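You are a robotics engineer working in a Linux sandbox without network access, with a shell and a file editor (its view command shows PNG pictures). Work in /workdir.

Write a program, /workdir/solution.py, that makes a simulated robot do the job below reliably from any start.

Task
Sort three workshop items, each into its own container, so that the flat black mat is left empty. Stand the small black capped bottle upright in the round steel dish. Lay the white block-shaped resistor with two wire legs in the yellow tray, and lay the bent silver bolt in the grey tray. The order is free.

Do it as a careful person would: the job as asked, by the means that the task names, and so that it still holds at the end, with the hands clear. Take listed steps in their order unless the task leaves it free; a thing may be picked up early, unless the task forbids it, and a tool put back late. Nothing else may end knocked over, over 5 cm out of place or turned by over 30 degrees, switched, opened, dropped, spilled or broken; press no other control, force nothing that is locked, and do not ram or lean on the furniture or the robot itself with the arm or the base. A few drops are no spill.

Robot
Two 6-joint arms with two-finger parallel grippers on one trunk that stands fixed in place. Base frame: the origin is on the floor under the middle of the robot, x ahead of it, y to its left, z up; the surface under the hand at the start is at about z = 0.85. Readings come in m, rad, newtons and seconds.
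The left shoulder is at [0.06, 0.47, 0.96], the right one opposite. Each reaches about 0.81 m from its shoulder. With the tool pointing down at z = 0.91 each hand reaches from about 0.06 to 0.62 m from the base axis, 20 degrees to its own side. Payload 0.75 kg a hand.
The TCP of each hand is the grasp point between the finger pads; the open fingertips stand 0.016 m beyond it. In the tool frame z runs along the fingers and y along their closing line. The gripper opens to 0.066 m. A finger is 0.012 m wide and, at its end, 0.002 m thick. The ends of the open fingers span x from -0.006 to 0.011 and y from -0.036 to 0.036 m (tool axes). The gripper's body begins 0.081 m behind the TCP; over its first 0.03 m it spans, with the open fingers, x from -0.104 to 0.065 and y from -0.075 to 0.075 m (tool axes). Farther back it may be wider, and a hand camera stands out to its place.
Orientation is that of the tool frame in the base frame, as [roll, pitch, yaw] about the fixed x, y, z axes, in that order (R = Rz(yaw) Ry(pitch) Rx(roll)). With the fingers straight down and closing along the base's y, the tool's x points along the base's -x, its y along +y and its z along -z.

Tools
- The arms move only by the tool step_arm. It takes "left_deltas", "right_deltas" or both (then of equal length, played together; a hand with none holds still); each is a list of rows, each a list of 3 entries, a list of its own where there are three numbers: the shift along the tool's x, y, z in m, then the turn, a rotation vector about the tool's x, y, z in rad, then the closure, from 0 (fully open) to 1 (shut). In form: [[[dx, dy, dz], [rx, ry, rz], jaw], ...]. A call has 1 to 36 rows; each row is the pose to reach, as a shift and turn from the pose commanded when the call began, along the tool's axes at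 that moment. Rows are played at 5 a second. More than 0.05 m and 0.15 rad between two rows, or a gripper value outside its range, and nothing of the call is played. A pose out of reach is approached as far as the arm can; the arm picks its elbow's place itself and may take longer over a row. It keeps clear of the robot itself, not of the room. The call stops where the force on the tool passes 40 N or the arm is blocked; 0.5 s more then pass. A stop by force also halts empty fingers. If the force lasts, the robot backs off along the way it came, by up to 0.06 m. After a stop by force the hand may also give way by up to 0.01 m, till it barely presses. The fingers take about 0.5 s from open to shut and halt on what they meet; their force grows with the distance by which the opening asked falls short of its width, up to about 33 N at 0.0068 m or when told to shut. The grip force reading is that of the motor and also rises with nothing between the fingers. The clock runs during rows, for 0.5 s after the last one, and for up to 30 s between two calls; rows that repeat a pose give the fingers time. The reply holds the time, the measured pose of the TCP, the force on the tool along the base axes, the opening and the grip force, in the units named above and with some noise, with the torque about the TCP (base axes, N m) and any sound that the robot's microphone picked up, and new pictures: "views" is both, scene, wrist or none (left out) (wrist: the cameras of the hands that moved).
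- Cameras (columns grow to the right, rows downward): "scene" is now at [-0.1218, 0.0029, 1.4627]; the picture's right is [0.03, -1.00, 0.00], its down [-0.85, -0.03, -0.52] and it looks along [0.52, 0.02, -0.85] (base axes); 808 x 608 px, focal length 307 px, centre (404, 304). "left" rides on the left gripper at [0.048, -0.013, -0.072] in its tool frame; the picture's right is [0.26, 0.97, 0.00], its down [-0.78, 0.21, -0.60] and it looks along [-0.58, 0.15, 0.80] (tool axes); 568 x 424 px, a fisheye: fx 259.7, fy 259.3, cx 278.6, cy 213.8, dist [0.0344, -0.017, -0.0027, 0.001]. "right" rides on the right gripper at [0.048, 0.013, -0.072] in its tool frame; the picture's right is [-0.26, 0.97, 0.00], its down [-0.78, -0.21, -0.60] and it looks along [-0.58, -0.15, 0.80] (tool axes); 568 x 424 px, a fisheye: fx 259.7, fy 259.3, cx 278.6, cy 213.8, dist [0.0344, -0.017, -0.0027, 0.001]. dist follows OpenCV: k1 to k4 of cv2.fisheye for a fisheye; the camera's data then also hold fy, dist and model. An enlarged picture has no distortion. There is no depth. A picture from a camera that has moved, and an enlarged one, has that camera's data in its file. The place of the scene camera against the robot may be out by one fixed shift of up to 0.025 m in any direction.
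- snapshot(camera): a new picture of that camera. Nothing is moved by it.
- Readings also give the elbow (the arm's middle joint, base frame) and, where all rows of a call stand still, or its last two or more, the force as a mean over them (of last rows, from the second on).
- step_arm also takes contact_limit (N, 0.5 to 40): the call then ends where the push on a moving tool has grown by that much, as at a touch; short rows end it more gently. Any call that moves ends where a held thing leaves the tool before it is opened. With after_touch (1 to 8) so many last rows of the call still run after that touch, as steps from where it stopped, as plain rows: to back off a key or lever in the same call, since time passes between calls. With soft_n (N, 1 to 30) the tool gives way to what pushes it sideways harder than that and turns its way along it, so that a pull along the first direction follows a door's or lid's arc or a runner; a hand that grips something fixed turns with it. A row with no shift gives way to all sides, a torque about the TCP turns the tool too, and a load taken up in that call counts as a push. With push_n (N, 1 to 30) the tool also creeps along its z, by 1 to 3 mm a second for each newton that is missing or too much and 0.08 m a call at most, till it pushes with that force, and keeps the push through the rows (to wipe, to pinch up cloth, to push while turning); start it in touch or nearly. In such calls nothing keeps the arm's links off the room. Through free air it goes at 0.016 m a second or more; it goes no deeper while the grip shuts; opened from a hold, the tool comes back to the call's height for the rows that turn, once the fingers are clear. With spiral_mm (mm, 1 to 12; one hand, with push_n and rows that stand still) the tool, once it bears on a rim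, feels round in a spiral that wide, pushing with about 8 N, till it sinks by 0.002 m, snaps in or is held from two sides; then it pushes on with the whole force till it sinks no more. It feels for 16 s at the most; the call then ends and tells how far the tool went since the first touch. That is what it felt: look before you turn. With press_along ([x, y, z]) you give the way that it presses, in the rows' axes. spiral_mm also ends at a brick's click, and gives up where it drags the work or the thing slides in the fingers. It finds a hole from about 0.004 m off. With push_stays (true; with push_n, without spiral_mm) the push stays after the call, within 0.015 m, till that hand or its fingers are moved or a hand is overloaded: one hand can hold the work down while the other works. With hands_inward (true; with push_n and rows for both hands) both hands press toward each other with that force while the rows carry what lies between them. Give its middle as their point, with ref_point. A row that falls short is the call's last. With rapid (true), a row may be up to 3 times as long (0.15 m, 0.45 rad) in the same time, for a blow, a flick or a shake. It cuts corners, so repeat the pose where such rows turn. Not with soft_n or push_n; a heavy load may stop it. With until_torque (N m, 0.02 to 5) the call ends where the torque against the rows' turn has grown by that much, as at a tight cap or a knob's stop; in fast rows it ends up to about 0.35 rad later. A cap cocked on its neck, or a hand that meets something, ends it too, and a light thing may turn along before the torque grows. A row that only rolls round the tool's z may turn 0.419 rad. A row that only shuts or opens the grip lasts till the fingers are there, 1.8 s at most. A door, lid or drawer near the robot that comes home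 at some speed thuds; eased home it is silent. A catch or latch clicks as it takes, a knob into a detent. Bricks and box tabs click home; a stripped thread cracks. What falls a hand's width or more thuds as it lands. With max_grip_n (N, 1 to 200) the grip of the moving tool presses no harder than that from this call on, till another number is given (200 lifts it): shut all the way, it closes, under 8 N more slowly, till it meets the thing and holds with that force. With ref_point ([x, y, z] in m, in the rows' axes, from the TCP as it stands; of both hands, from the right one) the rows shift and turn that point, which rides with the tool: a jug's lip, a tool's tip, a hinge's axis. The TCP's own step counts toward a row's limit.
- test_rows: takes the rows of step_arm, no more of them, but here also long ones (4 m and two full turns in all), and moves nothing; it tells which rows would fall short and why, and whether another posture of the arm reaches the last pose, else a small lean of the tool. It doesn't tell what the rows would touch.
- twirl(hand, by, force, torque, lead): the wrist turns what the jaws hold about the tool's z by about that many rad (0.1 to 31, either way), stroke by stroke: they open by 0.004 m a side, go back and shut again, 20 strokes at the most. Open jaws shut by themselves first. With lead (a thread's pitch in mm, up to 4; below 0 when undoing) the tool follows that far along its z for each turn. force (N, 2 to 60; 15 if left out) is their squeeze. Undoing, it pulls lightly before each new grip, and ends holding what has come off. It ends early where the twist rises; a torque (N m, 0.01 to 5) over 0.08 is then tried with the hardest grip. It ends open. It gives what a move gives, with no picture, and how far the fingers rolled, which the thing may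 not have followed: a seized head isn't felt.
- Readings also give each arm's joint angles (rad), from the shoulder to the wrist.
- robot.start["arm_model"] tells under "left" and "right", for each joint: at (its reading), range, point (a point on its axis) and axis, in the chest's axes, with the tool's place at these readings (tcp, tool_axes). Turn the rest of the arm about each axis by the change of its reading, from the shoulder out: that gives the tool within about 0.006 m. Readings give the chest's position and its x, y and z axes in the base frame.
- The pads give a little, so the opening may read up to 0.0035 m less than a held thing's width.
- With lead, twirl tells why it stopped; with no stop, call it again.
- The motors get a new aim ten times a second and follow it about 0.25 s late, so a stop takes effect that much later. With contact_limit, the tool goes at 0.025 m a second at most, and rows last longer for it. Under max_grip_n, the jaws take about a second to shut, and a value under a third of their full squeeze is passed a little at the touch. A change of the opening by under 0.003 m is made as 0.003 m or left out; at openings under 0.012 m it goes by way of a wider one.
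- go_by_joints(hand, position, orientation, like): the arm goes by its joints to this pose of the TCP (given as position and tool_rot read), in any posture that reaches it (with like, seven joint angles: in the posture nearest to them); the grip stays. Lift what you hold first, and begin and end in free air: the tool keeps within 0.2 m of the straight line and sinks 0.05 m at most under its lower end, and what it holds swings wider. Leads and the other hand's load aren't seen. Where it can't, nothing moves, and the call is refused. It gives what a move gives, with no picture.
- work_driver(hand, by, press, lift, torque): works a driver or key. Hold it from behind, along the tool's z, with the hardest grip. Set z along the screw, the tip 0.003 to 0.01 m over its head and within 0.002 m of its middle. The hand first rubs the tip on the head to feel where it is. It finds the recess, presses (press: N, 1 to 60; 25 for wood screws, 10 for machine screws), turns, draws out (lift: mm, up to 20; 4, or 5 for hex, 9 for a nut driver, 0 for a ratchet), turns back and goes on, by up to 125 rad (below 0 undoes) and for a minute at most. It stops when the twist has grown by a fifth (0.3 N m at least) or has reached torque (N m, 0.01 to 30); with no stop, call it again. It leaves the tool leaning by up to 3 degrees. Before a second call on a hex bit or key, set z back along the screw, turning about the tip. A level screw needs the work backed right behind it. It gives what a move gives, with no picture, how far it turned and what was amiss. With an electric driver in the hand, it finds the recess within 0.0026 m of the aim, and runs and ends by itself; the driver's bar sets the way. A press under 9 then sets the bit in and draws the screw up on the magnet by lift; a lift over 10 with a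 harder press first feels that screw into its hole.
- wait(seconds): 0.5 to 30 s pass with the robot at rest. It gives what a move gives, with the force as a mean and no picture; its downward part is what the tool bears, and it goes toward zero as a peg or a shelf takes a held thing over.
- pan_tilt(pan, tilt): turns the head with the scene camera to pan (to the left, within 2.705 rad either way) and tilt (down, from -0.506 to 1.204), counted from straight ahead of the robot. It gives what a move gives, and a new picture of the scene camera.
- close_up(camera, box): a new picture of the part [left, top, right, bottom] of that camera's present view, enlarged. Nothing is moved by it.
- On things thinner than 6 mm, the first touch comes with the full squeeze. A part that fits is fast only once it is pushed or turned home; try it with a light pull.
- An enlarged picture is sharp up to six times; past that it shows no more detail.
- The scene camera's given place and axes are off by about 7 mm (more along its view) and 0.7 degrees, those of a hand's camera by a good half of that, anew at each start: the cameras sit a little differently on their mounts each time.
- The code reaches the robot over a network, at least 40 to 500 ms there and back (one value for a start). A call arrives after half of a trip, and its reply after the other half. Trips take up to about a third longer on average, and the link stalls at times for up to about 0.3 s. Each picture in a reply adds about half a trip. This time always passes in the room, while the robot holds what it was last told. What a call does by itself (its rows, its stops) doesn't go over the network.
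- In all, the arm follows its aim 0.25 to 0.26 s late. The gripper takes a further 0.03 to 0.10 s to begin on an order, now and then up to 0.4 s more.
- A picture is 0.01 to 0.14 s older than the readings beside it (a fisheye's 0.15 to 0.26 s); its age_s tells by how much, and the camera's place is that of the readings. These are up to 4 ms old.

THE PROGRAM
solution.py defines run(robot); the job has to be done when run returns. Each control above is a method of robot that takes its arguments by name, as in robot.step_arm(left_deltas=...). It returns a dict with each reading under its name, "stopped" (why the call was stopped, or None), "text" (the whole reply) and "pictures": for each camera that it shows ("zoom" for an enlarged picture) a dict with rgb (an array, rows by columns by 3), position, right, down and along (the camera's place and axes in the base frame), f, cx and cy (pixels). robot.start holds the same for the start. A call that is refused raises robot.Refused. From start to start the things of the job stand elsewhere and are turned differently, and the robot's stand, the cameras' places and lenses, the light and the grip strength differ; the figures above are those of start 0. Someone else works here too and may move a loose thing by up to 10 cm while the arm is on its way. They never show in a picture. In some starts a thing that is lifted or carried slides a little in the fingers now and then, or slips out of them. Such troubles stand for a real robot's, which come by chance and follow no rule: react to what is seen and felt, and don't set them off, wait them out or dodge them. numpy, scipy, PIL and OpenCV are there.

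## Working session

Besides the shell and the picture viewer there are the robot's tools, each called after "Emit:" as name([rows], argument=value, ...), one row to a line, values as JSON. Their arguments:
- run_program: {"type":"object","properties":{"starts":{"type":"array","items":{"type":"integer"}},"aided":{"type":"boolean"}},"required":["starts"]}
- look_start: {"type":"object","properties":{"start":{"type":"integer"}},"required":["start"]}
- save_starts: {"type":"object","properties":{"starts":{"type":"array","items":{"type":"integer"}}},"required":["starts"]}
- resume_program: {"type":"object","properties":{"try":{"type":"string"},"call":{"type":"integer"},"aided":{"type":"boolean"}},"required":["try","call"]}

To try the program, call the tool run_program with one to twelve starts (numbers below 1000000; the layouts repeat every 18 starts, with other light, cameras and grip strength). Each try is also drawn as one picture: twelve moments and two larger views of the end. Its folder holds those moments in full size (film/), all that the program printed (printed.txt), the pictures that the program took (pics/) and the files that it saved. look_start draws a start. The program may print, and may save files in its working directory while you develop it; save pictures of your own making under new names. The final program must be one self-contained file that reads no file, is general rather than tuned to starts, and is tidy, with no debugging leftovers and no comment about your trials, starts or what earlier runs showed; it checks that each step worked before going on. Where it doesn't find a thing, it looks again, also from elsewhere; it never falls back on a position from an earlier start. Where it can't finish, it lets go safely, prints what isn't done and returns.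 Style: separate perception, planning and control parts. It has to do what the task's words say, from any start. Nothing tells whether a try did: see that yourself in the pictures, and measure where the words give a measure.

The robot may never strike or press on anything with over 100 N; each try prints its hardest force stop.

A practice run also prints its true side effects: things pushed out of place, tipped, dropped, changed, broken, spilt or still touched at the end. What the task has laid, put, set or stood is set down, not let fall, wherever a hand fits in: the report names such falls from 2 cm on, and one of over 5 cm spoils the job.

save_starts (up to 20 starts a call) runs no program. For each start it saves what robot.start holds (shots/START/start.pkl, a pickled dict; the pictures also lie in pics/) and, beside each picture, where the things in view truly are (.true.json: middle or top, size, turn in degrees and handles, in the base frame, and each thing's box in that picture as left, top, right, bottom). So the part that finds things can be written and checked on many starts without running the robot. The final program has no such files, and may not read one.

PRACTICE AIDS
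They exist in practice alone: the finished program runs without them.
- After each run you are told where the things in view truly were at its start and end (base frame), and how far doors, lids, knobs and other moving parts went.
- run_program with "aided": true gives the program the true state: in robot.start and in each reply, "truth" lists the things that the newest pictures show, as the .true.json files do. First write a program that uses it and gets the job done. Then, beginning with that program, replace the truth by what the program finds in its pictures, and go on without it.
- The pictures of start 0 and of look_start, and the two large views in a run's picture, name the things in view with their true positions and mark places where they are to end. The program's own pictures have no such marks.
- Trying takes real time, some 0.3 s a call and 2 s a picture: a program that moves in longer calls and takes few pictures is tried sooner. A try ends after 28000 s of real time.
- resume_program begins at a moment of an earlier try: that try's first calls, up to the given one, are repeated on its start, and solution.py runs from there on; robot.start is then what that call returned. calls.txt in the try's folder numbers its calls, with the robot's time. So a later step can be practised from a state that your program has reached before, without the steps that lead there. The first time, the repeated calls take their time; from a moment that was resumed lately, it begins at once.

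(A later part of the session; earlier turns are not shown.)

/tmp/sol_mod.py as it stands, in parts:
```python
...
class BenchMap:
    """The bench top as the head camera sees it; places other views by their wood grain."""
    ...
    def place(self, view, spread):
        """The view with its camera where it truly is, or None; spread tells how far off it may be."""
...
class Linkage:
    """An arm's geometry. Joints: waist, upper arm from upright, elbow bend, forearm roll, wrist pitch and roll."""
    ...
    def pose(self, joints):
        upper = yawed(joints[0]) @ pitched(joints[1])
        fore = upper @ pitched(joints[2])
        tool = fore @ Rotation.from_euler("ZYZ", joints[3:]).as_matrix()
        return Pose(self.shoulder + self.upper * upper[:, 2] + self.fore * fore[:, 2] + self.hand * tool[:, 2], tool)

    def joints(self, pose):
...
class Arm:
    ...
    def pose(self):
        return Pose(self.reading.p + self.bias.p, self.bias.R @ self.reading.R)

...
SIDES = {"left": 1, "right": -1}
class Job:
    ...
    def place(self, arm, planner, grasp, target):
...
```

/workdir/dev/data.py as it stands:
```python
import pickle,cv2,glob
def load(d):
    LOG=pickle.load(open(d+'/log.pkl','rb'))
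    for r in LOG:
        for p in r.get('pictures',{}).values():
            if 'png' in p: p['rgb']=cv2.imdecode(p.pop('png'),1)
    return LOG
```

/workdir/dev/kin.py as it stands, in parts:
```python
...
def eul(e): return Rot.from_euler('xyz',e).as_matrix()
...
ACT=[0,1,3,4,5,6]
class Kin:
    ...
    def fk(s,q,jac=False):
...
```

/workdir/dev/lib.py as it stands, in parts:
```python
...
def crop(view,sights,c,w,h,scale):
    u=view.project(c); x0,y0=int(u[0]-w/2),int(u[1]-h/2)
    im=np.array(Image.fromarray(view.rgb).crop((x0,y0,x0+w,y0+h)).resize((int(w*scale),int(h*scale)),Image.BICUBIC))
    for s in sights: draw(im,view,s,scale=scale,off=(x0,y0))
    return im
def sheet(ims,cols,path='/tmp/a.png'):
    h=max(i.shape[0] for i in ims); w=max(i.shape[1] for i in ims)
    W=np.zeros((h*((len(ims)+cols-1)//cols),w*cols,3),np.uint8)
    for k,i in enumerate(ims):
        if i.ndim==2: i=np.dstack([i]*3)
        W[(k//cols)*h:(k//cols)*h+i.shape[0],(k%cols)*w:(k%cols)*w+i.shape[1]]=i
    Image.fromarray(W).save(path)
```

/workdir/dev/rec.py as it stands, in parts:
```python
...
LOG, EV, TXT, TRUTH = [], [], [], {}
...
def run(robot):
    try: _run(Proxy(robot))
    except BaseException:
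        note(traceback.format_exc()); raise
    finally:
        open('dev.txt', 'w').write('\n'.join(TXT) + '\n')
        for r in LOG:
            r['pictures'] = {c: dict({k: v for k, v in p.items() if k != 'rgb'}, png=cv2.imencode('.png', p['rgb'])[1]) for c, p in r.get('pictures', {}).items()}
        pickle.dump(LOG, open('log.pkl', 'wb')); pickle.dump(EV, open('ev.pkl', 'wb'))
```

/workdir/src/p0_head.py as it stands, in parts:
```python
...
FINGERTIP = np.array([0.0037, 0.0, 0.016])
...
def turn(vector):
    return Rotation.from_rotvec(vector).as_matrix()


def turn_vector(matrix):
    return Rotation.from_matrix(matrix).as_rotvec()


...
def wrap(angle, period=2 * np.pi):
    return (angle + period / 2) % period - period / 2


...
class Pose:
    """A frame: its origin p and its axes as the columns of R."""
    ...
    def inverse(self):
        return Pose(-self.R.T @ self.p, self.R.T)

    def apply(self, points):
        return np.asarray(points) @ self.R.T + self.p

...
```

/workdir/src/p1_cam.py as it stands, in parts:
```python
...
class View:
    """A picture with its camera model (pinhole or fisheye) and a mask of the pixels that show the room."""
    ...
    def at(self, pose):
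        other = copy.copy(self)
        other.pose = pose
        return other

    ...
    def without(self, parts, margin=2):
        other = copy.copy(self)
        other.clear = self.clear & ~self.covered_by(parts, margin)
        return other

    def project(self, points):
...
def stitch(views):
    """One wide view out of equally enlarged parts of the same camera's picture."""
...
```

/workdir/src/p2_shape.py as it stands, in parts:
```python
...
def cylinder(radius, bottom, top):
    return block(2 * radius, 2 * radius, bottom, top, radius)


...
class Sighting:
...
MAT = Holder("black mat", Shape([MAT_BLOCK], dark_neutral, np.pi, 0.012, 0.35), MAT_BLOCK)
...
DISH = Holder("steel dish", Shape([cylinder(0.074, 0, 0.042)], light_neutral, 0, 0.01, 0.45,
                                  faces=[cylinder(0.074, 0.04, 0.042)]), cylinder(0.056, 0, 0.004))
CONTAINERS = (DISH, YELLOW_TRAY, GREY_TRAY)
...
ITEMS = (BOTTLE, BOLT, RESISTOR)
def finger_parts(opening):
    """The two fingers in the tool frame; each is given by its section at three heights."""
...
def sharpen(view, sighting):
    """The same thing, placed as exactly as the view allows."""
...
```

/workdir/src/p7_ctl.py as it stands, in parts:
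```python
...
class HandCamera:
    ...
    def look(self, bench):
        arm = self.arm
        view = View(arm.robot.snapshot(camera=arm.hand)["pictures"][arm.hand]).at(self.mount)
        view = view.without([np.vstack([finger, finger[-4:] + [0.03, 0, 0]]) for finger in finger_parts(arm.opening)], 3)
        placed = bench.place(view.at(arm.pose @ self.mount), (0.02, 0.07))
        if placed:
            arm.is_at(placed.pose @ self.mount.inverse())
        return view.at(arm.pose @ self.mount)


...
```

Emit:
run_program(starts=[37], aided=true)

```text
start 37: the program ran to its end; ended at 255 s after 134 calls; force stops 0; side effects: none; picture: runs/005_start37/film.png
truly, at the start (base frame, m): flux bottle middle [0.4, 0.03, 0.887], turned -90.0 degrees; dish top [0.338, 0.227, 0.864], turned -79.0 degrees; power resistor middle [0.309, -0.025, 0.863], turned 78.0 degrees; parts tray top [0.397, -0.223, 0.852], turned -103.0 degrees; bent bolt middle [0.384, -0.03, 0.863], turned 109.0 degrees; scrap tray top [0.294, -0.272, 0.852], turned 92.0 degrees; flux bottle cap middle [0.4, 0.03, 0.911], turned -90.0 degrees; new carbon filter middle [0.36, 0.0, 0.854], turned -90.0 degrees; scrap tray middle [0.294, -0.272, 0.86], turned 92.0 degrees; capacitor middle [0.391, -0.193, 0.857], turned -111.0 degrees; brass standoff middle [0.376, -0.243, 0.854], turned -83.0 degrees; steel parts dish middle [0.338, 0.227, 0.871], turned -79.0 degrees; parts tray middle [0.397, -0.223, 0.86], turned -103.0 degrees; control knob middle [0.405, -0.254, 0.86], turned -103.0 degrees; capacitor middle [0.419, -0.197, 0.857], turned -98.0 degrees; ribbon cable middle [0.469, 0.1, 0.866], turned to -0.0 degrees (shut 0.0, open 40.0)
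truly, at the end (base frame, m): flux bottle middle [0.343, 0.225, 0.892], turned -74.0 degrees; dish top [0.338, 0.227, 0.864], turned -78.0 degrees; power resistor middle [0.312, -0.019, 0.863], turned 78.0 degrees; parts tray top [0.397, -0.223, 0.852], turned -103.0 degrees; bent bolt middle [0.293, -0.273, 0.856], turned -180.0 degrees; scrap tray top [0.299, -0.276, 0.852], turned 92.0 degrees; board brush middle [0.366, -0.64, 0.858], turned -10.0 degrees; brass wool middle [0.488, -0.535, 0.871], slid to -0.0 (shut 0.0, open 0.012); brass wool pot middle [0.488, -0.535, 0.865], turned -90.0 degrees; case lid middle [0.365, 0.73, 0.853], turned -78.0 degrees; scrap tray middle [0.299, -0.276, 0.86], turned 92.0 degrees; flux bottle cap middle [0.343, 0.225, 0.916], turned -74.0 degrees; probe lead middle [0.537, 0.545, 0.863]; spliced wire middle [0.47, -0.671, 0.852], turned -82.0 degrees; probe lead middle [0.537, 0.395, 0.863]; control knob middle [0.405, -0.254, 0.86], turned -103.0 degrees
truly, parts that move: ribbon cable turns from 0 (shut) to 40 (open) degrees: -0 at the start, -0 to -0 on the way, -0 at the end; brass wool slides from 0 (shut) to 12 (open) mm: -0 at the start, -0 to -0 on the way, -0 at the end; output board turns from 0 (shut) to 40 (open) degrees: 0 at the start, 0 to 0 on the way, 0 at the end; wire loom turns from 0 (shut) to 40 (open) degrees: 0 at the start, 0 to 0 on the way, 0 at the end; ribbon cable turns from 0 (shut) to 40 (open) degrees: -0 at the start, -0 to -0 on the way, -0 at the end; ribbon cable turns from 0 (shut) to 40 (open) degrees: -0 at the start, -0 to -0 on the way, -0 at the end; wire loom turns from 0 (shut) to 40 (open) degrees: 0 at the start, 0 to 0 on the way, 0 at the end; wire loom turns from 0 (shut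) to 40 (open) degrees: 0 at the start, 0 to 0 on the way, 0 at the end
holder moved?
holder moved?
holder moved?
holder moved?
holder moved?
holder moved?
the bolt is no longer where it was
the bolt is no longer where it was
the bolt is no longer where it was
the bolt is no longer where it was
the bolt is no longer where it was
not home: ['bolt', 'resistor']
```

```bash
cd /workdir && head -n 118 runs/005_start37/dev.txt | cut -c1-230
```

```text
[1 5s]    truth flux bottle [0.4, 0.03, 0.887] yaw -90.0 tilt 0 [0.859, 0.914]
[1 5s]    truth power resistor [0.309, -0.025, 0.863] yaw 78.0 tilt 0 [0.859, 0.868]
[1 5s]    truth bent bolt [0.384, -0.03, 0.863] yaw 109.0 tilt 0 [0.857, 0.868]
[1 5s]    truth scrap tray [0.294, -0.272, 0.86] yaw 92.0 tilt 0 [0.85, 0.87]
[1 5s]    truth parts tray [0.397, -0.223, 0.86] yaw -103.0 tilt 0 [0.85, 0.87]
[1 5s]  move l tip [ 266.3  520.  1084. ] err [-0.8  2.7  0.8] 1.2deg F [ -7.  -4. -10.] op 65.9 
[3 10s]    truth steel parts dish [0.338, 0.227, 0.871] yaw -79.0 tilt 0 [0.85, 0.892]
[3 10s]  move r tip [ 266.3 -520.  1084. ] err [-0.6 -1.7  0.8] 1.0deg F [-6.  4. -9.] op 65.9 
[8 12s] SCENE black 0 0.86 [355 -10 850] y179; steel 0 0.93 [333 216 850] y0; yellow 0 0.87 [ 392 -233  850] y77; grey 0 0.87 [ 290 -282  850] y92; bottle 0 0.64 [395  20 859] y0; bolt 0 0.45 [379 -43 859] y-158; resistor 0 0.66 [
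[8 12s] PLAN bottle left cost 0.12 0.12 lean 12 roll 0 steel dish [332.9 216.4 854. ] y15
[9 23s]  move l tip [266.3 440.  984. ] err [0.3 1.7 0.3] 0.5deg F [ 8. -0.  4.] op 65.9 
[10 23s]  mount [ 49.9 -15.7 -65.7]
[11 23s]  look l tip [259.6 427.4 982.4] shift [ -7.  -14.5  -1.9] 4.5deg bias [ -6.1 -13.7  -2.1] [-2.2  3.3  2. ]
[12 30s]  move l tip [395.3  19.8 938. ] err [-2.9 -0.6 -2.2] 0.4deg F [-14.  18.  -6.] op 62.1 
[13 30s]  look l tip [399.5  34.8 936.8] shift [ 7.1 15.6  1. ] 2.8deg bias [ 1.1  1.1 -1.2] [0.6 3.7 1.7]
[13 30s]   follow  0.56 shift [-0.4 -0.1] 0.0deg
[14 33s]  move l tip [394.9  19.7 936.7] err [-0.1 -0.4 -1.4] 0.3deg F [ 11. -15.   0.] op 62.1 
[15 35s]  move l tip [394.9  19.7 923. ] err [-2.  -1.6 -1.2] 0.3deg F [ 4. -5.  6.] op 62.1 
[16 36s]  move l tip [394.9  19.7 923. ] err [-1.6 -1.9 -3. ] 0.1deg F [ 14. -20.   2.] op 62.1 
[17 38s]  move l tip [394.9  19.7 923. ] err [ 0.8 -0.3  2.9] 0.4deg F [-1.  0. -8.] op 62.1 
[18 39s]  move l tip [394.9  19.7 923. ] err [-0.1  2.8 -1.7] 0.6deg F [-0.  0.  2.] op 62.1 
[19 39s]  look l tip [394.9  23.1 921.1] shift [ 0.2  0.5 -0.2] 0.0deg bias [ 1.3  1.6 -1.4] [0.6 3.6 1.8]
[19 39s]   follow  0.57 shift [0.  0.2] 0.0deg
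[20 41s]  move l tip [394.9  19.9 921.1] err [ 1.5 -0.2  2. ] 0.4deg F [-5.  7.  1.] op 62.1 
[21 43s]  move l tip [394.9  19.9 921.1] err [ 0.2  0.6 -0.5] 0.3deg F [ 1. -0.  4.] op 62.1 
[22 46s]  move l tip [394.9  19.9 880.1] err [-0.1  0.9  1.1] 0.4deg F [ 4. -4.  5.] op 62.1 
[23 46s]  look l tip [396.   20.2 879.5] shift [ 1.2 -0.6 -1.7] 0.7deg bias [ 2.4  0.9 -3.1] [0.8 3.2 2.2]
[23 46s]   follow  0.49 shift [-0.3 -0.6] 0.0deg
[24 48s]  move l tip [394.6  19.3 875.6] err [-1.4 -0.4 -3.1] 0.1deg F [ 4. -6.  5.] op 62.1 
[25 48s]  look l tip [393.3  19.  872.5] shift [ 0.1  0.1 -0.1] 0.1deg bias [ 2.5  0.9 -3.1] [0.9 3.3 2.2]
[26 51s]    truth flux bottle [0.398, 0.029, 0.887] yaw -90.0 tilt 0 [0.859, 0.915]
[26 51s]  grip l 0.0 -> 34.9 22.9 tip [393.2  19.  871.6]
[27 51s] PLACE FAILED
[27 51s]  look l tip [393.2  19.  871.6] shift [0. 0. 0.] 0.0deg bias [ 2.5  0.9 -3.1] [0.9 3.3 2.2]
[28 54s]    truth flux bottle [0.399, 0.029, 0.909] yaw -90.0 tilt 1 [0.881, 0.937]
[28 54s]  move l tip [394.6  19.3 896.1] err [ 0.1  0.4 -2. ] 0.4deg F [-1.  0. -9.] op 34.9 
[29 54s]  look l tip [393.6  19.7 895.6] shift [-1.3 -0.   1.5] 0.6deg bias [ 1.3  1.  -1.6] [0.7 3.7 1.8]
[30 58s]    truth flux bottle [0.335, 0.223, 0.941] yaw -74.0 tilt 1 [0.912, 0.969]
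[30 58s]  move l tip [332.9 216.4 929.1] err [-0.3 -0.7 -1. ] 0.3deg F [  9. -10.  -0.] op 34.9 
[31 58s]  look l tip [329.  212.7 926.9] shift [-3.7 -2.9 -1.2] 0.8deg bias [-2.3 -1.8 -2.8] [0.1 3.8 2.4]
[31 58s]   follow LOST 0.38 shift [-0.7  1.7] 0.0deg
[32 60s]    truth flux bottle [0.34, 0.225, 0.943] yaw -74.0 tilt 1 [0.915, 0.971]
[32 60s]  move l tip [332.9 216.4 926.9] err [ 1.1 -0.8  2.5] 0.5deg F [-11.   8.  -4.] op 34.9 
[33 62s]    truth flux bottle [0.338, 0.227, 0.939] yaw -75.0 tilt 1 [0.911, 0.967]
[33 62s]  move l tip [332.9 216.4 926.9] err [-0.5  0.6 -1.6] 0.3deg F [ 2. -1.  7.] op 34.9 
[34 64s]    truth flux bottle [0.338, 0.226, 0.928] yaw -75.0 tilt 1 [0.9, 0.956]
[34 64s]  move l tip [332.9 216.4 914.1] err [-0.5 -0.4 -0.2] 0.2deg F [ 2. -0.  6.] op 34.9 
[35 64s]  look l tip [331.1 216.5 916. ] shift [-1.3  0.5  2.1] 0.4deg bias [-3.7 -1.3 -0.7] [-0.2  3.8  2.1]
[35 64s]   follow LOST 0.28 shift [17.   8.1] 0.0deg
[36 67s]    truth flux bottle [0.341, 0.225, 0.892] yaw -74.0 tilt 1 [0.864, 0.92]
[36 67s]  move l tip [332.9 216.4 876.1] err [ 0.1 -1.5  3.8] 0.6deg F [ 3. -1. 14.] op 34.9 
[37 69s]  move l tip [332.9 216.4 876.1] err [ 0.3 -1.7  3.6] 0.8deg F [ 2. -1. 17.] op 34.9 
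[38 70s]  move l tip [332.9 216.4 876.1] err [ 0.2 -1.6  3.4] 0.7deg F [-2.  3. 14.] op 34.9 
[39 72s]  move l tip [332.9 216.4 876.1] err [ 0.3 -1.4  3.3] 0.7deg F [-4.  2. 18.] op 34.9 
[40 72s] PLACE FAILED
[40 72s]  look l tip [333.3 214.8 879.4] shift [0. 0. 0.] 0.0deg bias [-3.7 -1.3 -0.7] [-0.2  3.8  2.1]
[40 72s]   follow LOST 0.08 shift [13.5  6.7] 0.0deg
[41 74s]  move l tip [332.9 216.4 871.1] err [ 1.7 -1.5  7.7] 0.9deg F [-5.  4. 31.] op 34.9 
[42 74s]    truth flux bottle [0.343, 0.225, 0.892] yaw -74.0 tilt 0 [0.864, 0.919]
[42 74s] PLACE FAILED
[42 74s]  look l tip [334.8 214.7 878.8] shift [0. 0. 0.] 0.0deg bias [-3.7 -1.3 -0.7] [-0.2  3.8  2.1]
[43 77s]  grip l 0.048 -> 47.7 0.0 tip [333.  218.3 866.4]
[44 81s]  move l tip [332.9 216.4 940.1] err [ 0.8  0.8 -4.2] 1.4deg F [  0.   1. -10.] op 47.7 
[45 81s]  look l tip [335.3 217.  933.9] shift [ 1.8 -0.5 -2. ] 0.5deg bias [-1.9 -1.8 -2.7] [0.1 3.8 2.5]
[46 84s]  move l tip [335.3 217.  973.9] err [-1.9  0.1 -2.1] 0.1deg F [ 1.  0. -8.] op 47.7 
[47 88s]  move l tip [ 266.3  520.  1084. ] err [ 4.3 -0.6 -4.2] 1.7deg F [-5. -2. -7.] op 47.7 
[51 90s] SCENE black 0 0.91 [354 -10 850] y180; steel 0 0.82 [333 216 850] y0; yellow 0 0.87 [ 392 -233  850] y77; grey 0 0.88 [ 290 -282  850] y92; bottle 0 0.77 [346 218 854] y0; bolt 0 0.45 [379 -43 859] y-159; resistor 0 0.66 
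[51 90s] PLAN bolt right cost 0.02 0.00 lean 0 roll 0 grey tray [ 290.1 -282.   852. ] y-88
[52 98s]  move r tip [ 266.3 -440.   984. ] err [-0.3  0.8  1. ] 0.3deg F [9. 0. 5.] op 65.9 
[53 98s]  mount [ 50.6  16.7 -71.1]
[54 98s]  look r tip [ 261.1 -452.1  986.5] shift [ -4.9 -12.9   1.5] 4.1deg bias [ -4.3 -12.2   1.3] [-1.7  2.1  3. ]
[55 105s]  move r tip [364.5 -50.7 886.6] err [ 0.2  0.4 -1.5] 0.6deg F [-11. -17.  -2.] op 24.3 
[56 105s]  look r tip [368.4 -53.7 884.4] shift [ 3.7 -3.3 -0.6] 1.9deg bias [ -1.1 -15.3   0.8] [-2.4  0.3  3. ]
[56 105s]   follow  0.24 shift [-4.3  0.4] 2.6deg
[57 108s]  move r tip [360.5 -50.9 884.6] err [-1.1 -1.3 -2.5] 0.6deg F [14. 18. -1.] op 24.3 
[58 109s]  move r tip [360.5 -50.9 884.6] err [-2.7  1.6  0.8] 0.3deg F [-0. -2. -7.] op 24.3 
[59 110s]  move r tip [360.5 -50.9 884.6] err [-1.   1.7  1. ] 0.4deg F [12. 18.  0.] op 24.3 
[60 112s]  move r tip [360.5 -50.9 884.6] err [-1.1  1.4  0.9] 0.3deg F [10. 15.  0.] op 24.3 
[61 114s]  move r tip [360.5 -50.9 871.6] err [-0.6 -0.4 -0.5] 0.1deg F [1. 3. 6.] op 24.3 
[62 114s] PLACE FAILED
[62 114s]  look r tip [359.9 -51.4 871.1] shift [0. 0. 0.] 0.0deg bias [ -1.1 -15.3   0.8] [-2.4  0.3  3. ]
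[62 114s]   follow  0.28 shift [ 3.  -0.5] 3.2deg
[63 116s]  move r tip [364.  -52.2 871.1] err [-1.2 -0.5 -1. ] 0.4deg F [-13. -16.  -2.] op 24.3 
[64 118s]  move r tip [364.  -52.2 863. ] err [ 1.1 -1.1  1.3] 0.1deg F [1. 3. 5.] op 24.3 
[65 119s]  move r tip [364.  -52.2 863. ] err [ 1.3 -1.2 -1.2] 0.2deg F [-0. -1.  5.] op 24.3 
[66 120s]  move r tip [364.  -52.2 863. ] err [ 1.1  0.2 -1.7] 0.4deg F [11. 15. -2.] op 24.3 
[67 122s]  move r tip [364.  -52.2 863. ] err [-0.8  0.3 -1.7] 0.3deg F [14. 18. -2.] op 24.3 
[68 122s] PLACE FAILED
[68 122s]  look r tip [363.2 -51.9 861.3] shift [0. 0. 0.] 0.0deg bias [ -1.1 -15.3   0.8] [-2.4  0.3  3. ]
[68 122s]   follow  0.35 shift [ 1.7 -0.5] -3.4deg
[69 124s]  move r tip [365.2 -51.9 861.3] err [-0.4 -0.2  0.1] 0.3deg F [-13. -16.  -1.] op 24.3 
[70 125s]  move r tip [365.2 -51.9 858.5] err [0.7 0.6 1.5] 0.5deg F [ 4.  7. 10.] op 24.6 
[71 125s] PLACE FAILED
[71 125s]  look r tip [366.  -51.2 860. ] shift [0. 0. 0.] 0.0deg bias [ -1.1 -15.3   0.8] [-2.4  0.3  3. ]
[72 128s]    truth power resistor [0.312, -0.019, 0.863] yaw 78.0 tilt 0 [0.859, 0.868]
[72 128s]    truth bent bolt [0.385, -0.03, 0.863] yaw 112.0 tilt 0 [0.857, 0.868]
[72 128s]  grip r 0.0 -> 6.4 23.0 tip [366.8 -51.3 859.8]
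[73 128s] PLACE FAILED
[73 128s]  look r tip [366.8 -51.3 859.8] shift [0. 0. 0.] 0.0deg bias [ -1.1 -15.3   0.8] [-2.4  0.3  3. ]
[74 131s]    truth bent bolt [0.383, -0.031, 0.88] yaw 112.0 tilt 1 [0.874, 0.886]
[74 131s]  move r tip [365.2 -51.9 879. ] err [-0.6 -0.5 -1.4] 0.2deg F [ 0. -0. -9.] op 6.4 
[75 131s] PLACE FAILED
[75 131s]  look r tip [364.6 -52.5 877.6] shift [0. 0. 0.] 0.0deg bias [ -1.1 -15.3   0.8] [-2.4  0.3  3. ]
[76 135s]    truth bent bolt [0.29, -0.271, 0.894] yaw -180.0 tilt 0 [0.888, 0.899]
[76 135s]  move r tip [ 292.5 -298.2  890. ] err [ 0.7 -0.3  1.5] 0.4deg F [10.  9. -1.] op 6.4 
[77 135s] PLACE FAILED
[77 135s]  look r tip [ 293.3 -298.4  891.4] shift [0. 0. 0.] 0.0deg bias [ -1.1 -15.3   0.8] [-2.4  0.3  3. ]
[77 135s]   follow LOST 0.00 shift [0. 0.] 0.0deg
[78 138s]    truth bent bolt [0.291, -0.271, 0.877] yaw -180.0 tilt 0 [0.872, 0.882]
[78 138s]  move r tip [ 292.5 -298.2  875. ] err [ 1.8 -0.1 -0.5] 0.3deg F [2. 0. 6.] op 6.4 
[79 140s]    truth bent bolt [0.287, -0.271, 0.876] yaw -179.0 tilt 1 [0.871, 0.882]
[79 140s]  move r tip [ 292.5 -298.2  875. ] err [-1.5 -0.7 -1.2] 0.4deg F [10.  7. -5.] op 6.4 
[80 141s]    truth bent bolt [0.288, -0.271, 0.878] yaw -180.0 tilt 1 [0.872, 0.884]
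[80 141s]  move r tip [ 292.5 -298.2  875. ] err [-1.3  0.   0.3] 0.3deg F [-0. -2. -8.] op 6.4 
[81 141s] PLACE FAILED
[81 141s]  look r tip [ 291.1 -298.2  875.3] shift [0. 0. 0.] 0.0deg bias [ -1.1 -15.3   0.8] [-2.4  0.3  3. ]
[81 141s]   follow LOST 0.00 shift [0. 0.] 0.0deg
[82 144s]    truth bent bolt [0.288, -0.271, 0.859] yaw 180.0 tilt 0 [0.854, 0.865]
```

```bash
cd /workdir/dev && cat >> lib.py <<'E'
class Run:
    def __init__(s,d):
        s.d=d if '/' in d else sorted(glob.glob('/workdir/runs/*_start'+d))[-1]
        s.LOG=load(s.d); s.EV=pickle.load(open(s.d+'/ev.pkl','rb'))
        s.looks={e[1]:e for e in s.EV if e[0]=='look'}; s.scenes=[e for e in s.EV if e[0]=='scene']
    def head(s,k=0):
        e=s.scenes[k]; return stitch([View(s.LOG[i]['pictures']['zoom']) for i in range(e[1]-2,e[1]+1)]).at(Pose(*e[2]))
    def raw(s,i): return View(next(iter(s.LOG[i]['pictures'].values())))
    def view(s,i):
        _,_,h,cam,tool,op=s.looks[i]; cam,tool=Pose(*cam),Pose(*tool)
        v=s.raw(i).at(cam); return v.without([tool.apply(p) for p in finger_masks(op)],3)
    def tool(s,i): return Pose(*s.looks[i][4])
    def seen(s,name,k=0):
        q=s.scenes[k][3][name]; return q and Sighting(shape_of(q[0]),Pose(*q[1]),q[2])
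def finger_masks(op): return [np.vstack([f,f[-4:]+[0.03,0,0]]) for f in finger_parts(op)]
def shape_of(k):
    t=next(t for t in (MAT,*CONTAINERS,*ITEMS) if t.name==k[0]); return t.shapes[k[1]] if hasattr(t,'shapes') else t.shape
def label(im,t):
    im=np.ascontiguousarray(im); cv2.putText(im,str(t),(4,16),cv2.FONT_HERSHEY_SIMPLEX,0.55,(0,255,255),2); return im
def masked(v):
    im=v.rgb.copy(); cv2.drawContours(im,cv2.findContours(v.clear,cv2.RETR_LIST,cv2.CHAIN_APPROX_NONE)[0],-1,(0,255,0),1); return im
E
cat > v1.py <<'E'
from lib import *
R=Run(sys.argv[1]); ims=[]
for i in map(int,sys.argv[2:]):
    ims.append(label(cv2.resize(masked(R.view(i)) if i in R.looks else R.raw(i).rgb,(426,318),interpolation=cv2.INTER_AREA),i))
sheet(ims,3)
E
python v1.py 37 23 27 31 35 56 62 73 77 81
```

```text
(no output)
```

View /tmp/a.png

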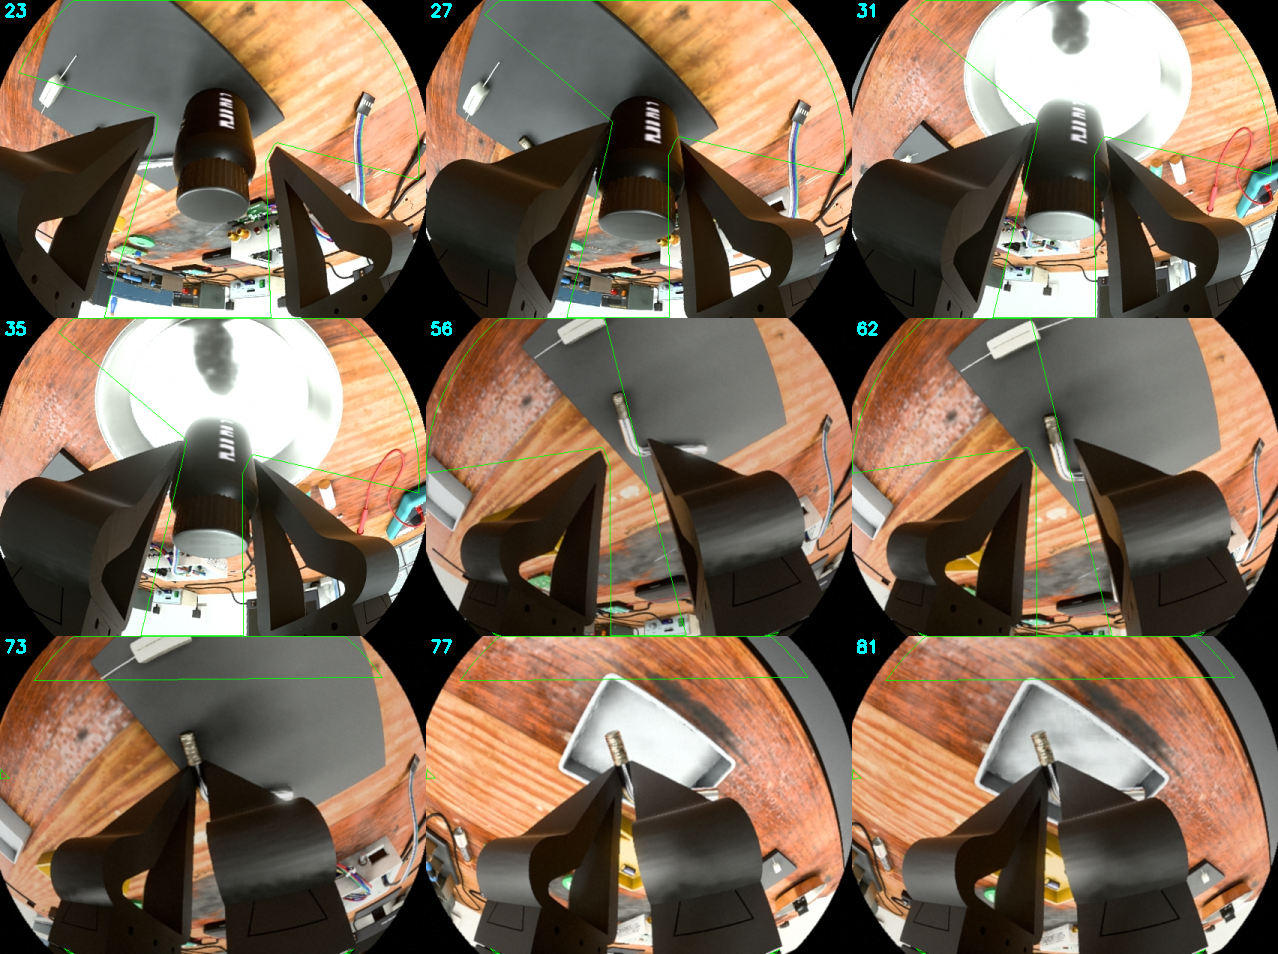

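```bash
cd /workdir/src && python - <<'E'
def sub(f,a,b):
    s=open(f).read(); assert s.count(a)==1,(f,a,s.count(a)); open(f,'w').write(s.replace(a,b))
sub('p2_shape.py','cylinder(0.056, 0, 0.004)','cylinder(0.056, 0, 0.014)')
open('p3_calib.py','a').write('''def without_gripper(view, opening):
    """A hand camera's view, placed in the tool frame, less the fingers and the corners that they come from."""
    other = copy.copy(view)
    other.clear = view.clear.copy()
    rows, columns = view.clear.shape
    for finger, column in zip(finger_parts(opening), (0, columns)):
        pixels = np.vstack([view.project(finger[finger[:, 2] > -0.062]), [column, rows]])
        outline = cv2.convexHull(np.rint(pixels).astype(np.int32))
        cv2.fillConvexPoly(other.clear, outline, 0)
        cv2.polylines(other.clear, [outline], True, 0, 5)
    return other


''')
sub('p7_ctl.py','''        view = view.without([np.vstack([finger, finger[-4:] + [0.03, 0, 0]]) for finger in finger_parts(arm.opening)], 3)
''','''        view = without_gripper(view, arm.opening)
''')
sub('../dev/lib.py',"v=s.raw(i).at(cam); return v.without([tool.apply(p) for p in finger_masks(op)],3)","return without_gripper(s.raw(i).at(tool.inverse()@cam),op).at(cam)")
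E
cd ../dev; cat > c1.py <<'E'
from lib import *
from kin import eul
LOG=pickle.load(open(sorted(glob.glob('/workdir/runs/*_start'+sys.argv[1]))[-1]+'/log.pkl','rb')); st=LOG[0]
np.set_printoptions(precision=1,sign=' ',floatmode='fixed')
for h in SIDES:
    L=Linkage(st['arm_model'][h],st['chest position']); rd=lambda r:Pose(np.array(r[h+'_position']),eul(r[h+'_tool_rot']))
    cmd=rd(st); q0=L.joints(cmd); c0=q0; j0=np.array(st[h+'_joint angles'])[[0,1,3,4,5,6]]
    for i,r in enumerate(LOG[1:],1):
        a=r['args']
        if r['call']=='go_by_joints' and a['hand']==h: cmd=Pose(np.array(a['position']),eul(a['orientation']))
        elif h+'_deltas' in a:
            w=a[h+'_deltas'][-1]; cmd=cmd@Pose(np.array(w[0]),turn(w[1]))
            if r['stopped']: cmd=rd(r)
        else: continue
        q=L.joints(rd(r)); c=L.joints(cmd); j=np.array(r[h+'_joint angles'])[[0,1,3,4,5,6]]
        if int(sys.argv[2])<=i<=int(sys.argv[3]): print(i,h[0],'dcmd',np.clip((c-c0)*1e3,-99,99),'dq',np.clip((q-q0)*1e3,-99,99),'lag',(c-q)*1e3,'dj',np.clip((j-j0)*1e3,-99,99).round().astype(int))
        q0,c0,j0=q,c,j
E
python c1.py 37 9 34;  python c1.py 37 55 70; python -c "
import pickle
L=pickle.load(open('/workdir/runs/005_start37/log.pkl','rb'));print(L[16]['text']); print(L[16]['left_tool_rot'],L[16]['left_joint angles'],L[16]['left_position'])"
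```

```text
9 l dcmd [-99.0 -18.0  99.0  32.6 -99.0 -99.0] dq [-99.0  -2.9  99.0  29.3 -99.0 -99.0] lag [ -7.0 -15.3  -0.2   3.4  -2.1  -3.4] dj [ 99  -3  99 -30 -99  99]
12 l dcmd [-99.0  99.0 -99.0  22.9 -99.0  99.0] dq [-99.0  99.0 -99.0  25.8 -99.0  99.0] lag [ -2.4  -4.2 -20.1   0.5   5.4  -0.4] dj [ 99  99 -99 -26 -99 -99]
14 l dcmd [-16.2 -38.4  29.5 -18.6 -65.2 -19.8] dq [-17.1   1.7   8.3 -16.2 -54.9 -17.5] lag [ -1.5 -44.4   1.1  -2.0  -4.9  -2.7] dj [ 16   2   7  16 -53  18]
15 l dcmd [ -3.2  41.1  37.1  -1.8 -43.4  -1.7] dq [ -3.3   7.7  31.9  -1.9 -37.9  -6.9] lag [ -1.4 -11.0   6.4  -1.9 -10.5   2.6] dj [  3   7  35   3 -40   5]
16 l dcmd [  4.2 -40.0   5.1  -0.2  -5.2   3.3] dq [ -0.1  -0.2   7.1   1.1 -11.2   1.1] lag [  2.9 -50.8   4.4  -3.1  -4.5   4.7] dj [  0   0   7  -1 -10   0]
17 l dcmd [  4.2  -4.3 -22.2   0.0  14.1   3.6] dq [ 6.0 -8.2 -4.6 -2.8  5.8  6.7] lag [  1.1 -46.9 -13.3  -0.3   3.8   1.5] dj [-5 -9 -5  1  7 -5]
18 l dcmd [-0.8 39.2 22.2  6.0 -0.4 -1.7] dq [ 0.9  2.3  9.0  3.4  4.4  0.2] lag [ -0.5 -10.0  -0.1   2.3  -1.0  -0.4] dj [-2  2 10 -3  2  0]
20 l dcmd [ -2.4   2.9 -19.6  -5.4 -12.6  -2.7] dq [ -1.7   0.9  -5.6   1.2 -11.5  -2.9] lag [ -1.3  -8.0 -14.1  -4.2  -2.1  -0.2] dj [  2   2  -7   0 -11   1]
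21 l dcmd [-0.9  1.9 17.1 -2.7 10.3 -0.0] dq [ 0.5  4.6 -1.5 -4.6  8.6  1.8] lag [ -2.7 -10.7   4.5  -2.3  -0.5  -2.0] dj [ 0  3  0  3  7  0]
22 l dcmd [  0.1  31.2  84.5   6.9 -99.0  -2.2] dq [ -0.2  31.5  78.9   1.2 -99.0  -2.2] lag [ -2.3 -11.0  10.2   3.3 -16.7  -2.0] dj [  0  32  79  -1 -99   2]
24 l dcmd [  0.9  -0.7  15.1 -16.7 -19.9  14.0] dq [ -1.7   1.3  22.7 -10.6 -29.0  10.9] lag [  0.3 -12.9   2.5  -2.8  -7.6   1.1] dj [  2   2  23  12 -30 -14]
26 l dcmd [ 0.0  0.0  0.0  0.0  0.0  0.0] dq [ 0.6  0.9  1.4 -2.5 -2.0  1.9] lag [ -0.3 -13.9   1.1  -0.3  -5.5  -0.7] dj [ 0  0  1  2 -2  0]
28 l dcmd [  1.1 -56.9 -54.2   6.3  64.0  -1.0] dq [  0.2 -25.0 -32.5   8.5  51.2  -1.9] lag [  0.6 -45.7 -20.6  -2.5   7.3   0.2] dj [  0 -23 -34  -9  53   2]
30 l dcmd [ 99.0 -99.0  99.0  19.8 -99.0 -99.0] dq [ 99.0 -99.0  99.0  24.1 -99.0 -99.0] lag [  4.4 -30.8   1.5  -6.8  -3.0   7.5] dj [-99 -99  99 -23 -99  99]
32 l dcmd [ 13.7  34.4 -31.8  -0.3  23.5  24.6] dq [ 17.7   4.7 -15.5  -7.7  15.0  31.1] lag [  0.4  -1.1 -14.7   0.6   5.5   1.0] dj [-18   4 -14   7  13 -32]
33 l dcmd [ -5.7   1.5  25.7   0.5 -14.3   1.9] dq [ 0.3  2.2 11.3 -1.0 -7.6  5.7] lag [-5.5 -1.8 -0.3  2.0 -1.2 -2.7] dj [ 0  3 10  2 -6 -3]
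34 l dcmd [ -3.5  18.2  20.7   8.9 -40.0  -9.5] dq [ -4.8  19.8  18.4   8.0 -36.2 -10.7] lag [-4.2 -3.4  2.0  2.9 -5.0 -1.5] dj [  5  18  21 -11 -38  10]
55 r dcmd [ 99.0  99.0 -99.0 -15.6 -63.2  99.0] dq [ 99.0  99.0 -99.0 -19.5 -74.2  99.0] lag [  3.3  -6.7 -12.6   0.8   6.2   7.6] dj [ 99  99 -99 -19 -79  99]
57 r dcmd [  0.3 -37.9  21.0  39.4   3.0 -44.4] dq [  1.6  -2.4  12.5  35.0   3.4 -35.9] lag [  2.1 -42.2  -4.2   5.3   5.8  -0.9] dj [  2   0   9  34   7 -36]
58 r dcmd [  3.6  -1.3 -16.9   2.6  -0.3  -7.4] dq [ 3.2 -0.7 -9.8  6.6  6.0 -5.0] lag [  2.4 -42.8 -11.2   1.3  -0.5  -3.3] dj [ 2 -2 -9  9  5 -6]
59 r dcmd [ -4.1  -0.7  13.2  -4.8 -10.1  -3.0] dq [-0.4 -0.2 -0.2 -5.8 -5.0 -4.2] lag [ -1.3 -43.2   2.1   2.3  -5.6  -2.0] dj [ 0  0  0 -7 -5 -3]
60 r dcmd [-3.7 -0.4  3.7  2.4 -1.1  1.0] dq [-0.9 -0.7  1.7  2.0 -0.4 -1.4] lag [ -4.1 -42.9   4.2   2.7  -6.3   0.3] dj [ 0 -2  2  0  0  0]
61 r dcmd [ -2.9  48.0  25.3   0.3 -35.7   4.0] dq [ -2.9  10.2  31.0   0.6 -39.1   3.2] lag [-4.1 -5.1 -1.4  2.4 -2.9  1.0] dj [ -4  11  30   4 -38   0]
63 r dcmd [ -7.1   6.9 -22.6  -0.0  14.9 -67.4] dq [ -6.2   8.5 -12.0   0.8   9.5 -60.3] lag [ -5.0  -6.7 -12.1   1.6   2.5  -6.0] dj [ -5   8 -11   0   9 -59]
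64 r dcmd [ -0.9   7.0  22.9  -0.6 -32.3  -3.4] dq [ -4.4   5.4  10.4   0.9 -20.8  -6.1] lag [-1.5 -5.0  0.4  0.1 -9.0 -3.4] dj [ -5   6  11   0 -21  -6]
65 r dcmd [ 3.2  1.3  1.5  0.5 -3.8  6.6] dq [-0.2  4.2  1.0 -0.6 -3.3 -0.1] lag [ 2.0 -7.9  0.9  1.2 -9.5  3.3] dj [ 0  5  0  0 -4  0]
66 r dcmd [  3.4 -37.8   0.7  -0.9  -1.0   2.2] dq [ 0.5  0.5  1.0  3.8 -6.7  2.4] lag [  4.8 -46.2   0.6  -3.5  -3.8   3.1] dj [ 0  0  3  1 -7  2]
67 r dcmd [ 2.9 -2.9 -0.3  0.1 10.3  0.0] dq [ 3.6 -2.7  4.9 -1.7 -0.6  3.1] lag [  4.1 -46.3  -4.6  -1.7   7.1   0.1] dj [ 3 -4  4  0  0  4]
69 r dcmd [ -8.5  41.4 -14.1  -2.6   3.5  56.9] dq [ -2.3   5.2 -10.0  -1.3   9.0  49.3] lag [ -2.1 -10.2  -8.7  -3.0   1.6   7.7] dj [-1  6 -9 -1  7 48]
70 r dcmd [  0.2   2.0  17.0  -1.4 -22.5   4.0] dq [ -0.8  -3.0  10.5   0.1 -20.0   2.9] lag [-1.2 -5.2 -2.2 -4.4 -0.8  8.7] dj [  0  -2   9   0 -17   4]
time_s: 36.2
left_position: [0.3923, 0.0164, 0.9376]
left_tool_rot: [3.089, 0.248, 2.051]
left_wrist_force: [14.1, -20.1, 1.5]
left_mean force: [13.43, -18.85, 2.19]
left_ft_torque: [0.26, 0.37, 0.02]
left_opening: 0.0621
left_grip_force: 0.1
left_joint angles: [0.944, 0.588, 0.0, 1.136, -0.017, 1.166, -0.136]
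left_elbow: [0.1871, 0.2951, 1.1769]
right_position: [0.269, -0.5216, 1.099]
right_tool_rot: [3.128, 0.004, 3.14]
right_wrist_force: [-2.1, 0.8, 0.3]
right_mean force: [-1.26, 0.39, 0.07]
right_ft_torque: [0.01, 0.01, -0.01]
right_opening: 0.0659
right_grip_force: 0.1
right_joint angles: [-0.255, -0.466, 0.0, 1.89, 0.014, 1.717, -0.253]
right_elbow: [-0.019, -0.449, 1.2549]
left joints allow a turn about the tool's z of: [2.793, -3.142]
chest position: [0.0, -0.0, 0.9601]
chest axes: [[1.0, 0.0, 0.0], [0.0, 1.0, 0.0], [0.0, 0.0, 1.0]]
head pan, tilt: [0.0, 0.902]
[3.089, 0.248, 2.051] [0.944, 0.588, 0.0, 1.136, -0.017, 1.166, -0.136] [0.3923, 0.0164, 0.9376]
```

```bash
cd /workdir/dev && python - <<'E'
from lib import *
from kin import eul
np.set_printoptions(precision=2)
LOG=pickle.load(open('/workdir/runs/005_start37/log.pkl','rb')); st=LOG[0]
for h,a,b in(('right',12,46),('left',56,130)):
    R=[r for r in LOG[a:b] if h+'_position' in r]
    P=np.array([r[h+'_position'] for r in R]); J=np.array([r[h+'_joint angles'] for r in R]); E=np.array([r[h+'_elbow'] for r in R])
    O=np.array([turn_vector(eul(r[h+'_tool_rot'])@eul(R[0][h+'_tool_rot']).T) for r in R])
    print(h,len(R),'pos sd',np.diff(P,axis=0).std(0)*707,'rot sd',np.diff(O,axis=0).std(0)*707,'joint sd',np.diff(J,axis=0).std(0)*707,'elbow',np.diff(E,axis=0).std(0)*707, 'drift',(J[-5:].mean(0)-J[:5].mean(0))*1e3)
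print([k for k in LOG[13] if k!='pictures']); print(LOG[13]['text'])
# camera place against readings
for h in SIDES:
    M=[]
    for i,r in enumerate(LOG):
        if r.get('call')=='snapshot' and h in r['pictures']:
            p=dict(r['pictures'][h],rgb=np.zeros((4,4,3))); q=LOG[i-1]; v=View(p)
            m=Pose(np.array(q[h+'_position']),eul(q[h+'_tool_rot'])).inverse()@v.pose; M.append(m)
    print(h,np.std([m.p for m in M],0)*1e3,np.std([turn_vector(m.R@M[0].R.T) for m in M],0)*1e3, p['position'].tolist(),p['along'].tolist())
E
```

```text
right 23 pos sd [0.03 0.03 0.03] rot sd [0.29 0.46 0.  ] joint sd [0.   0.29 0.   0.   0.29 0.   0.  ] elbow [0.13 0.15 0.02] drift [ 0.   2.   0.   0.  -1.2  0.   0. ]
left 43 pos sd [0.02 0.02 0.03] rot sd [0.12 0.36 0.  ] joint sd [0.   0.24 0.   0.   0.   0.   0.  ] elbow [0.12 0.   0.01] drift [0. 3. 0. 0. 0. 0. 0.]
['stopped', 'text', 'taken', 'truth', 'call', 'args']
takenTraceback (most recent call last):
  File "<stdin>", line 17, in <module>
KeyError: 'left_position'
```

```bash
cd /workdir/dev && python - <<'E'
from lib import *
from kin import eul,Kin,ACT
np.set_printoptions(precision=2)
LOG=pickle.load(open('/workdir/runs/005_start37/log.pkl','rb')); st=LOG[0]
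for h in SIDES:
    K=Kin(st,h); M=[];N=[];D=[]
    for i,r in enumerate(LOG):
        if r.get('call')=='snapshot' and h in r['pictures']:
            p=dict(r['pictures'][h],rgb=np.zeros((4,4,3))); q=next(x for x in LOG[i::-1] if h+'_position' in x); v=View(p)
            rd=Pose(np.array(q[h+'_position']),eul(q[h+'_tool_rot'])); fk=Pose(*K.fk(np.array(q[h+'_joint angles'])[ACT]))
            M.append(rd.inverse()@v.pose); N.append(fk.inverse()@v.pose); D.append(fk.inverse()@rd)
    for n,X in(('cam in reading',M),('cam in fk',N),('reading in fk',D)): print(h,n,len(X),np.std([m.p for m in X],0)*1e3,np.std([turn_vector(m.R@X[0].R.T) for m in X],0)*1e3)
    print(p['position'].tolist(),p['along'].tolist())
E
```

```text
left cam in reading 12 [0.19 0.17 0.21] [0.64 0.76 0.64]
left cam in fk 12 [0.19 0.4  0.19] [0.62 0.9  1.27]
left reading in fk 12 [0.28 0.32 0.23] [0.58 1.07 1.11]
[0.2832, 0.2544, 1.0128] [0.6401, -0.4248, -0.6401]
right cam in reading 17 [0.27 0.39 0.17] [1.02 0.77 0.64]
right cam in fk 17 [0.38 0.41 0.25] [0.67 0.91 1.11]
right reading in fk 17 [0.33 0.27 0.24] [0.91 1.12 1.05]
[0.2756, -0.329, 0.9693] [0.5824, 0.0192, -0.8127]
```

```bash
cd /workdir/dev && cat > t14.py <<'E'
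from lib import *
R=Run('37'); B=BenchMap(R.head(0)); fol={e[1]:e for e in R.EV if e[0]=='follow'}
for i in sorted(R.looks):
    v=R.view(i); t0=time.time(); w=B.place(v,(0.02,0.07)); o=f'{i} '
    if w is None: o+='FAIL'; w=v
    else:
        mount=R.tool(i).inverse()@v.pose; t=w.pose@mount.inverse(); o+=f'tip {t.apply(FINGERTIP)*1e3} shift {(t.apply(FINGERTIP)-R.tool(i).apply(FINGERTIP))*1e3}'
    if i in fol:
        e=fol[i]; s=R.seen(e[2][0],0 if i<95 else 2); q=sharpen(w,s); o+=f' {e[2]} {q.score:.2f} {(q.pose.p-s.pose.p)[:2]*1e3} {np.degrees(wrap(q.pose.yaw-s.pose.yaw)):.1f}'
    print(o)
for k in range(len(R.scenes)): print(k,{n:q and (q[0][1],(q[1][0]*1e3).round(),round(q[2],2)) for n,q in R.scenes[k][3].items() if n in('bolt','bottle')})
v=R.head(2); S=[R.seen(n,2) for n in('bolt','bottle','resistor')]
sheet([crop(v,[],R.seen('grey tray',2).pose.p,200,160,2.5),crop(v,[s for s in S if s],R.seen('steel dish',2).pose.p+[0,0,.03],280,224,1.8),crop(v,[],R.seen('yellow tray',2).pose.p,200,160,2.5)],3)
E
python t14.py
```

```text
11 tip [259.59 427.43 982.39] shift [-0.01  0.08 -0.05]
13 tip [399.55  34.48 936.49] shift [ 0.07 -0.33 -0.27] ('bottle', 0) 0.57 [-0.37 -0.19] 0.0
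19 tip [395.07  22.66 920.89] shift [ 0.21 -0.43 -0.24] ('bottle', 0) 0.58 [-0.24 -0.13] 0.0
23 tip [395.37  20.24 880.89] shift [-0.6   0.04  1.36] ('bottle', 0) 0.50 [-0.29 -0.27] 0.0
25 tip [392.65  19.06 873.65] shift [-0.7   0.07  1.18]
27 tip [392.5   18.89 873.17] shift [-0.72 -0.09  1.61]
29 tip [394.05  19.14 895.18] shift [ 0.48 -0.53 -0.43]
31 tip [329.53 212.16 926.33] shift [ 0.54 -0.56 -0.55] ('steel dish', 0) 0.77 [-1.25  0.22] 0.0
35 tip [332.82 215.76 913.55] shift [ 1.74 -0.72 -2.41] ('steel dish', 0) 0.79 [-1.84  0.66] 0.0
40 FAIL ('steel dish', 0) 0.32 [-4.09  0.82] 0.0
42 FAIL
45 tip [335.02 217.01 933.65] shift [-0.26  0.03 -0.24]
54 tip [ 261.07 -452.22  986.46] shift [-0.04 -0.16  0.01]
56 tip [368.54 -53.92 884.05] shift [ 0.15 -0.24 -0.39] ('bolt', 0) 0.48 [ 0.96 -0.7 ] 2.0
62 tip [360.17 -51.81 870.29] shift [ 0.28 -0.45 -0.77] ('bolt', 0) 0.44 [-1.36 -0.71] -2.2
68 tip [363.1  -52.44 860.29] shift [-0.1  -0.53 -0.99] ('bolt', 0) 0.39 [-0.63 -0.59] -0.5
71 tip [366.06 -51.56 859.13] shift [ 0.1  -0.34 -0.84]
73 tip [366.58 -51.87 859.19] shift [-0.23 -0.59 -0.57]
75 tip [364.74 -53.22 876.95] shift [ 0.14 -0.72 -0.61]
77 tip [ 291.28 -297.35  891.1 ] shift [-2.    1.08 -0.35] ('grey tray', 0) 0.78 [-0.86 -0.51] 0.1
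81 tip [ 289.04 -297.2   875.09] shift [-2.09  0.97 -0.19] ('grey tray', 0) 0.77 [-0.97 -0.59] 0.2
83 tip [ 289.14 -297.58  856.4 ] shift [-2.25  0.77 -0.36] ('grey tray', 0) 0.67 [-13.48  -1.18] 1.3
85 tip [ 290.49 -297.1   852.83] shift [-2.14  0.95 -0.33]
88 tip [ 290.33 -296.92  868.27] shift [-1.86  0.83 -0.31]
96 tip [ 313.13 -336.25  878.42] shift [-3.9   3.45 -1.  ] ('bolt', 1) 0.25 [1.19 8.03] 2.3
104 tip [ 316.52 -336.45  879.26] shift [-3.93  3.3  -1.03] ('bolt', 1) 0.26 [0.92 7.75] 2.0
112 tip [ 311.86 -336.15  878.06] shift [-3.96  3.59 -1.16] ('bolt', 1) 0.25 [1.3 7.8] 1.3
120 tip [ 314.78 -336.15  879.39] shift [-3.73  3.55 -1.  ] ('bolt', 1) 0.26 [0.53 7.96] 2.8
128 tip [ 314.98 -335.18  880.41] shift [-4.05  3.41 -0.9 ] ('bolt', 1) 0.29 [0.69 7.4 ] 1.8
0 {'bottle': (0, array([395.,  20., 859.]), 0.64), 'bolt': (0, array([379., -43., 859.]), 0.45)}
1 {'bottle': (0, array([346., 218., 854.]), 0.77), 'bolt': (0, array([379., -43., 859.]), 0.45)}
2 {'bottle': (0, array([346., 218., 854.]), 0.77), 'bolt': (1, array([ 325., -330.,  852.]), 0.38)}
3 {'bottle': (0, array([346., 218., 854.]), 0.77), 'bolt': (1, array([ 325., -330.,  852.]), 0.39)}
4 {'bottle': (0, array([346., 218., 854.]), 0.77), 'bolt': (1, array([ 325., -330.,  852.]), 0.39)}
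5 {'bottle': (0, array([346., 218., 854.]), 0.77), 'bolt': (1, array([ 325., -330.,  852.]), 0.39)}
6 {'bottle': (0, array([346., 218., 854.]), 0.77), 'bolt': (1, array([ 325., -330.,  852.]), 0.39)}
7 {'bottle': (0, array([346., 218., 854.]), 0.77), 'bolt': (1, array([ 325., -330.,  852.]), 0.39)}
```

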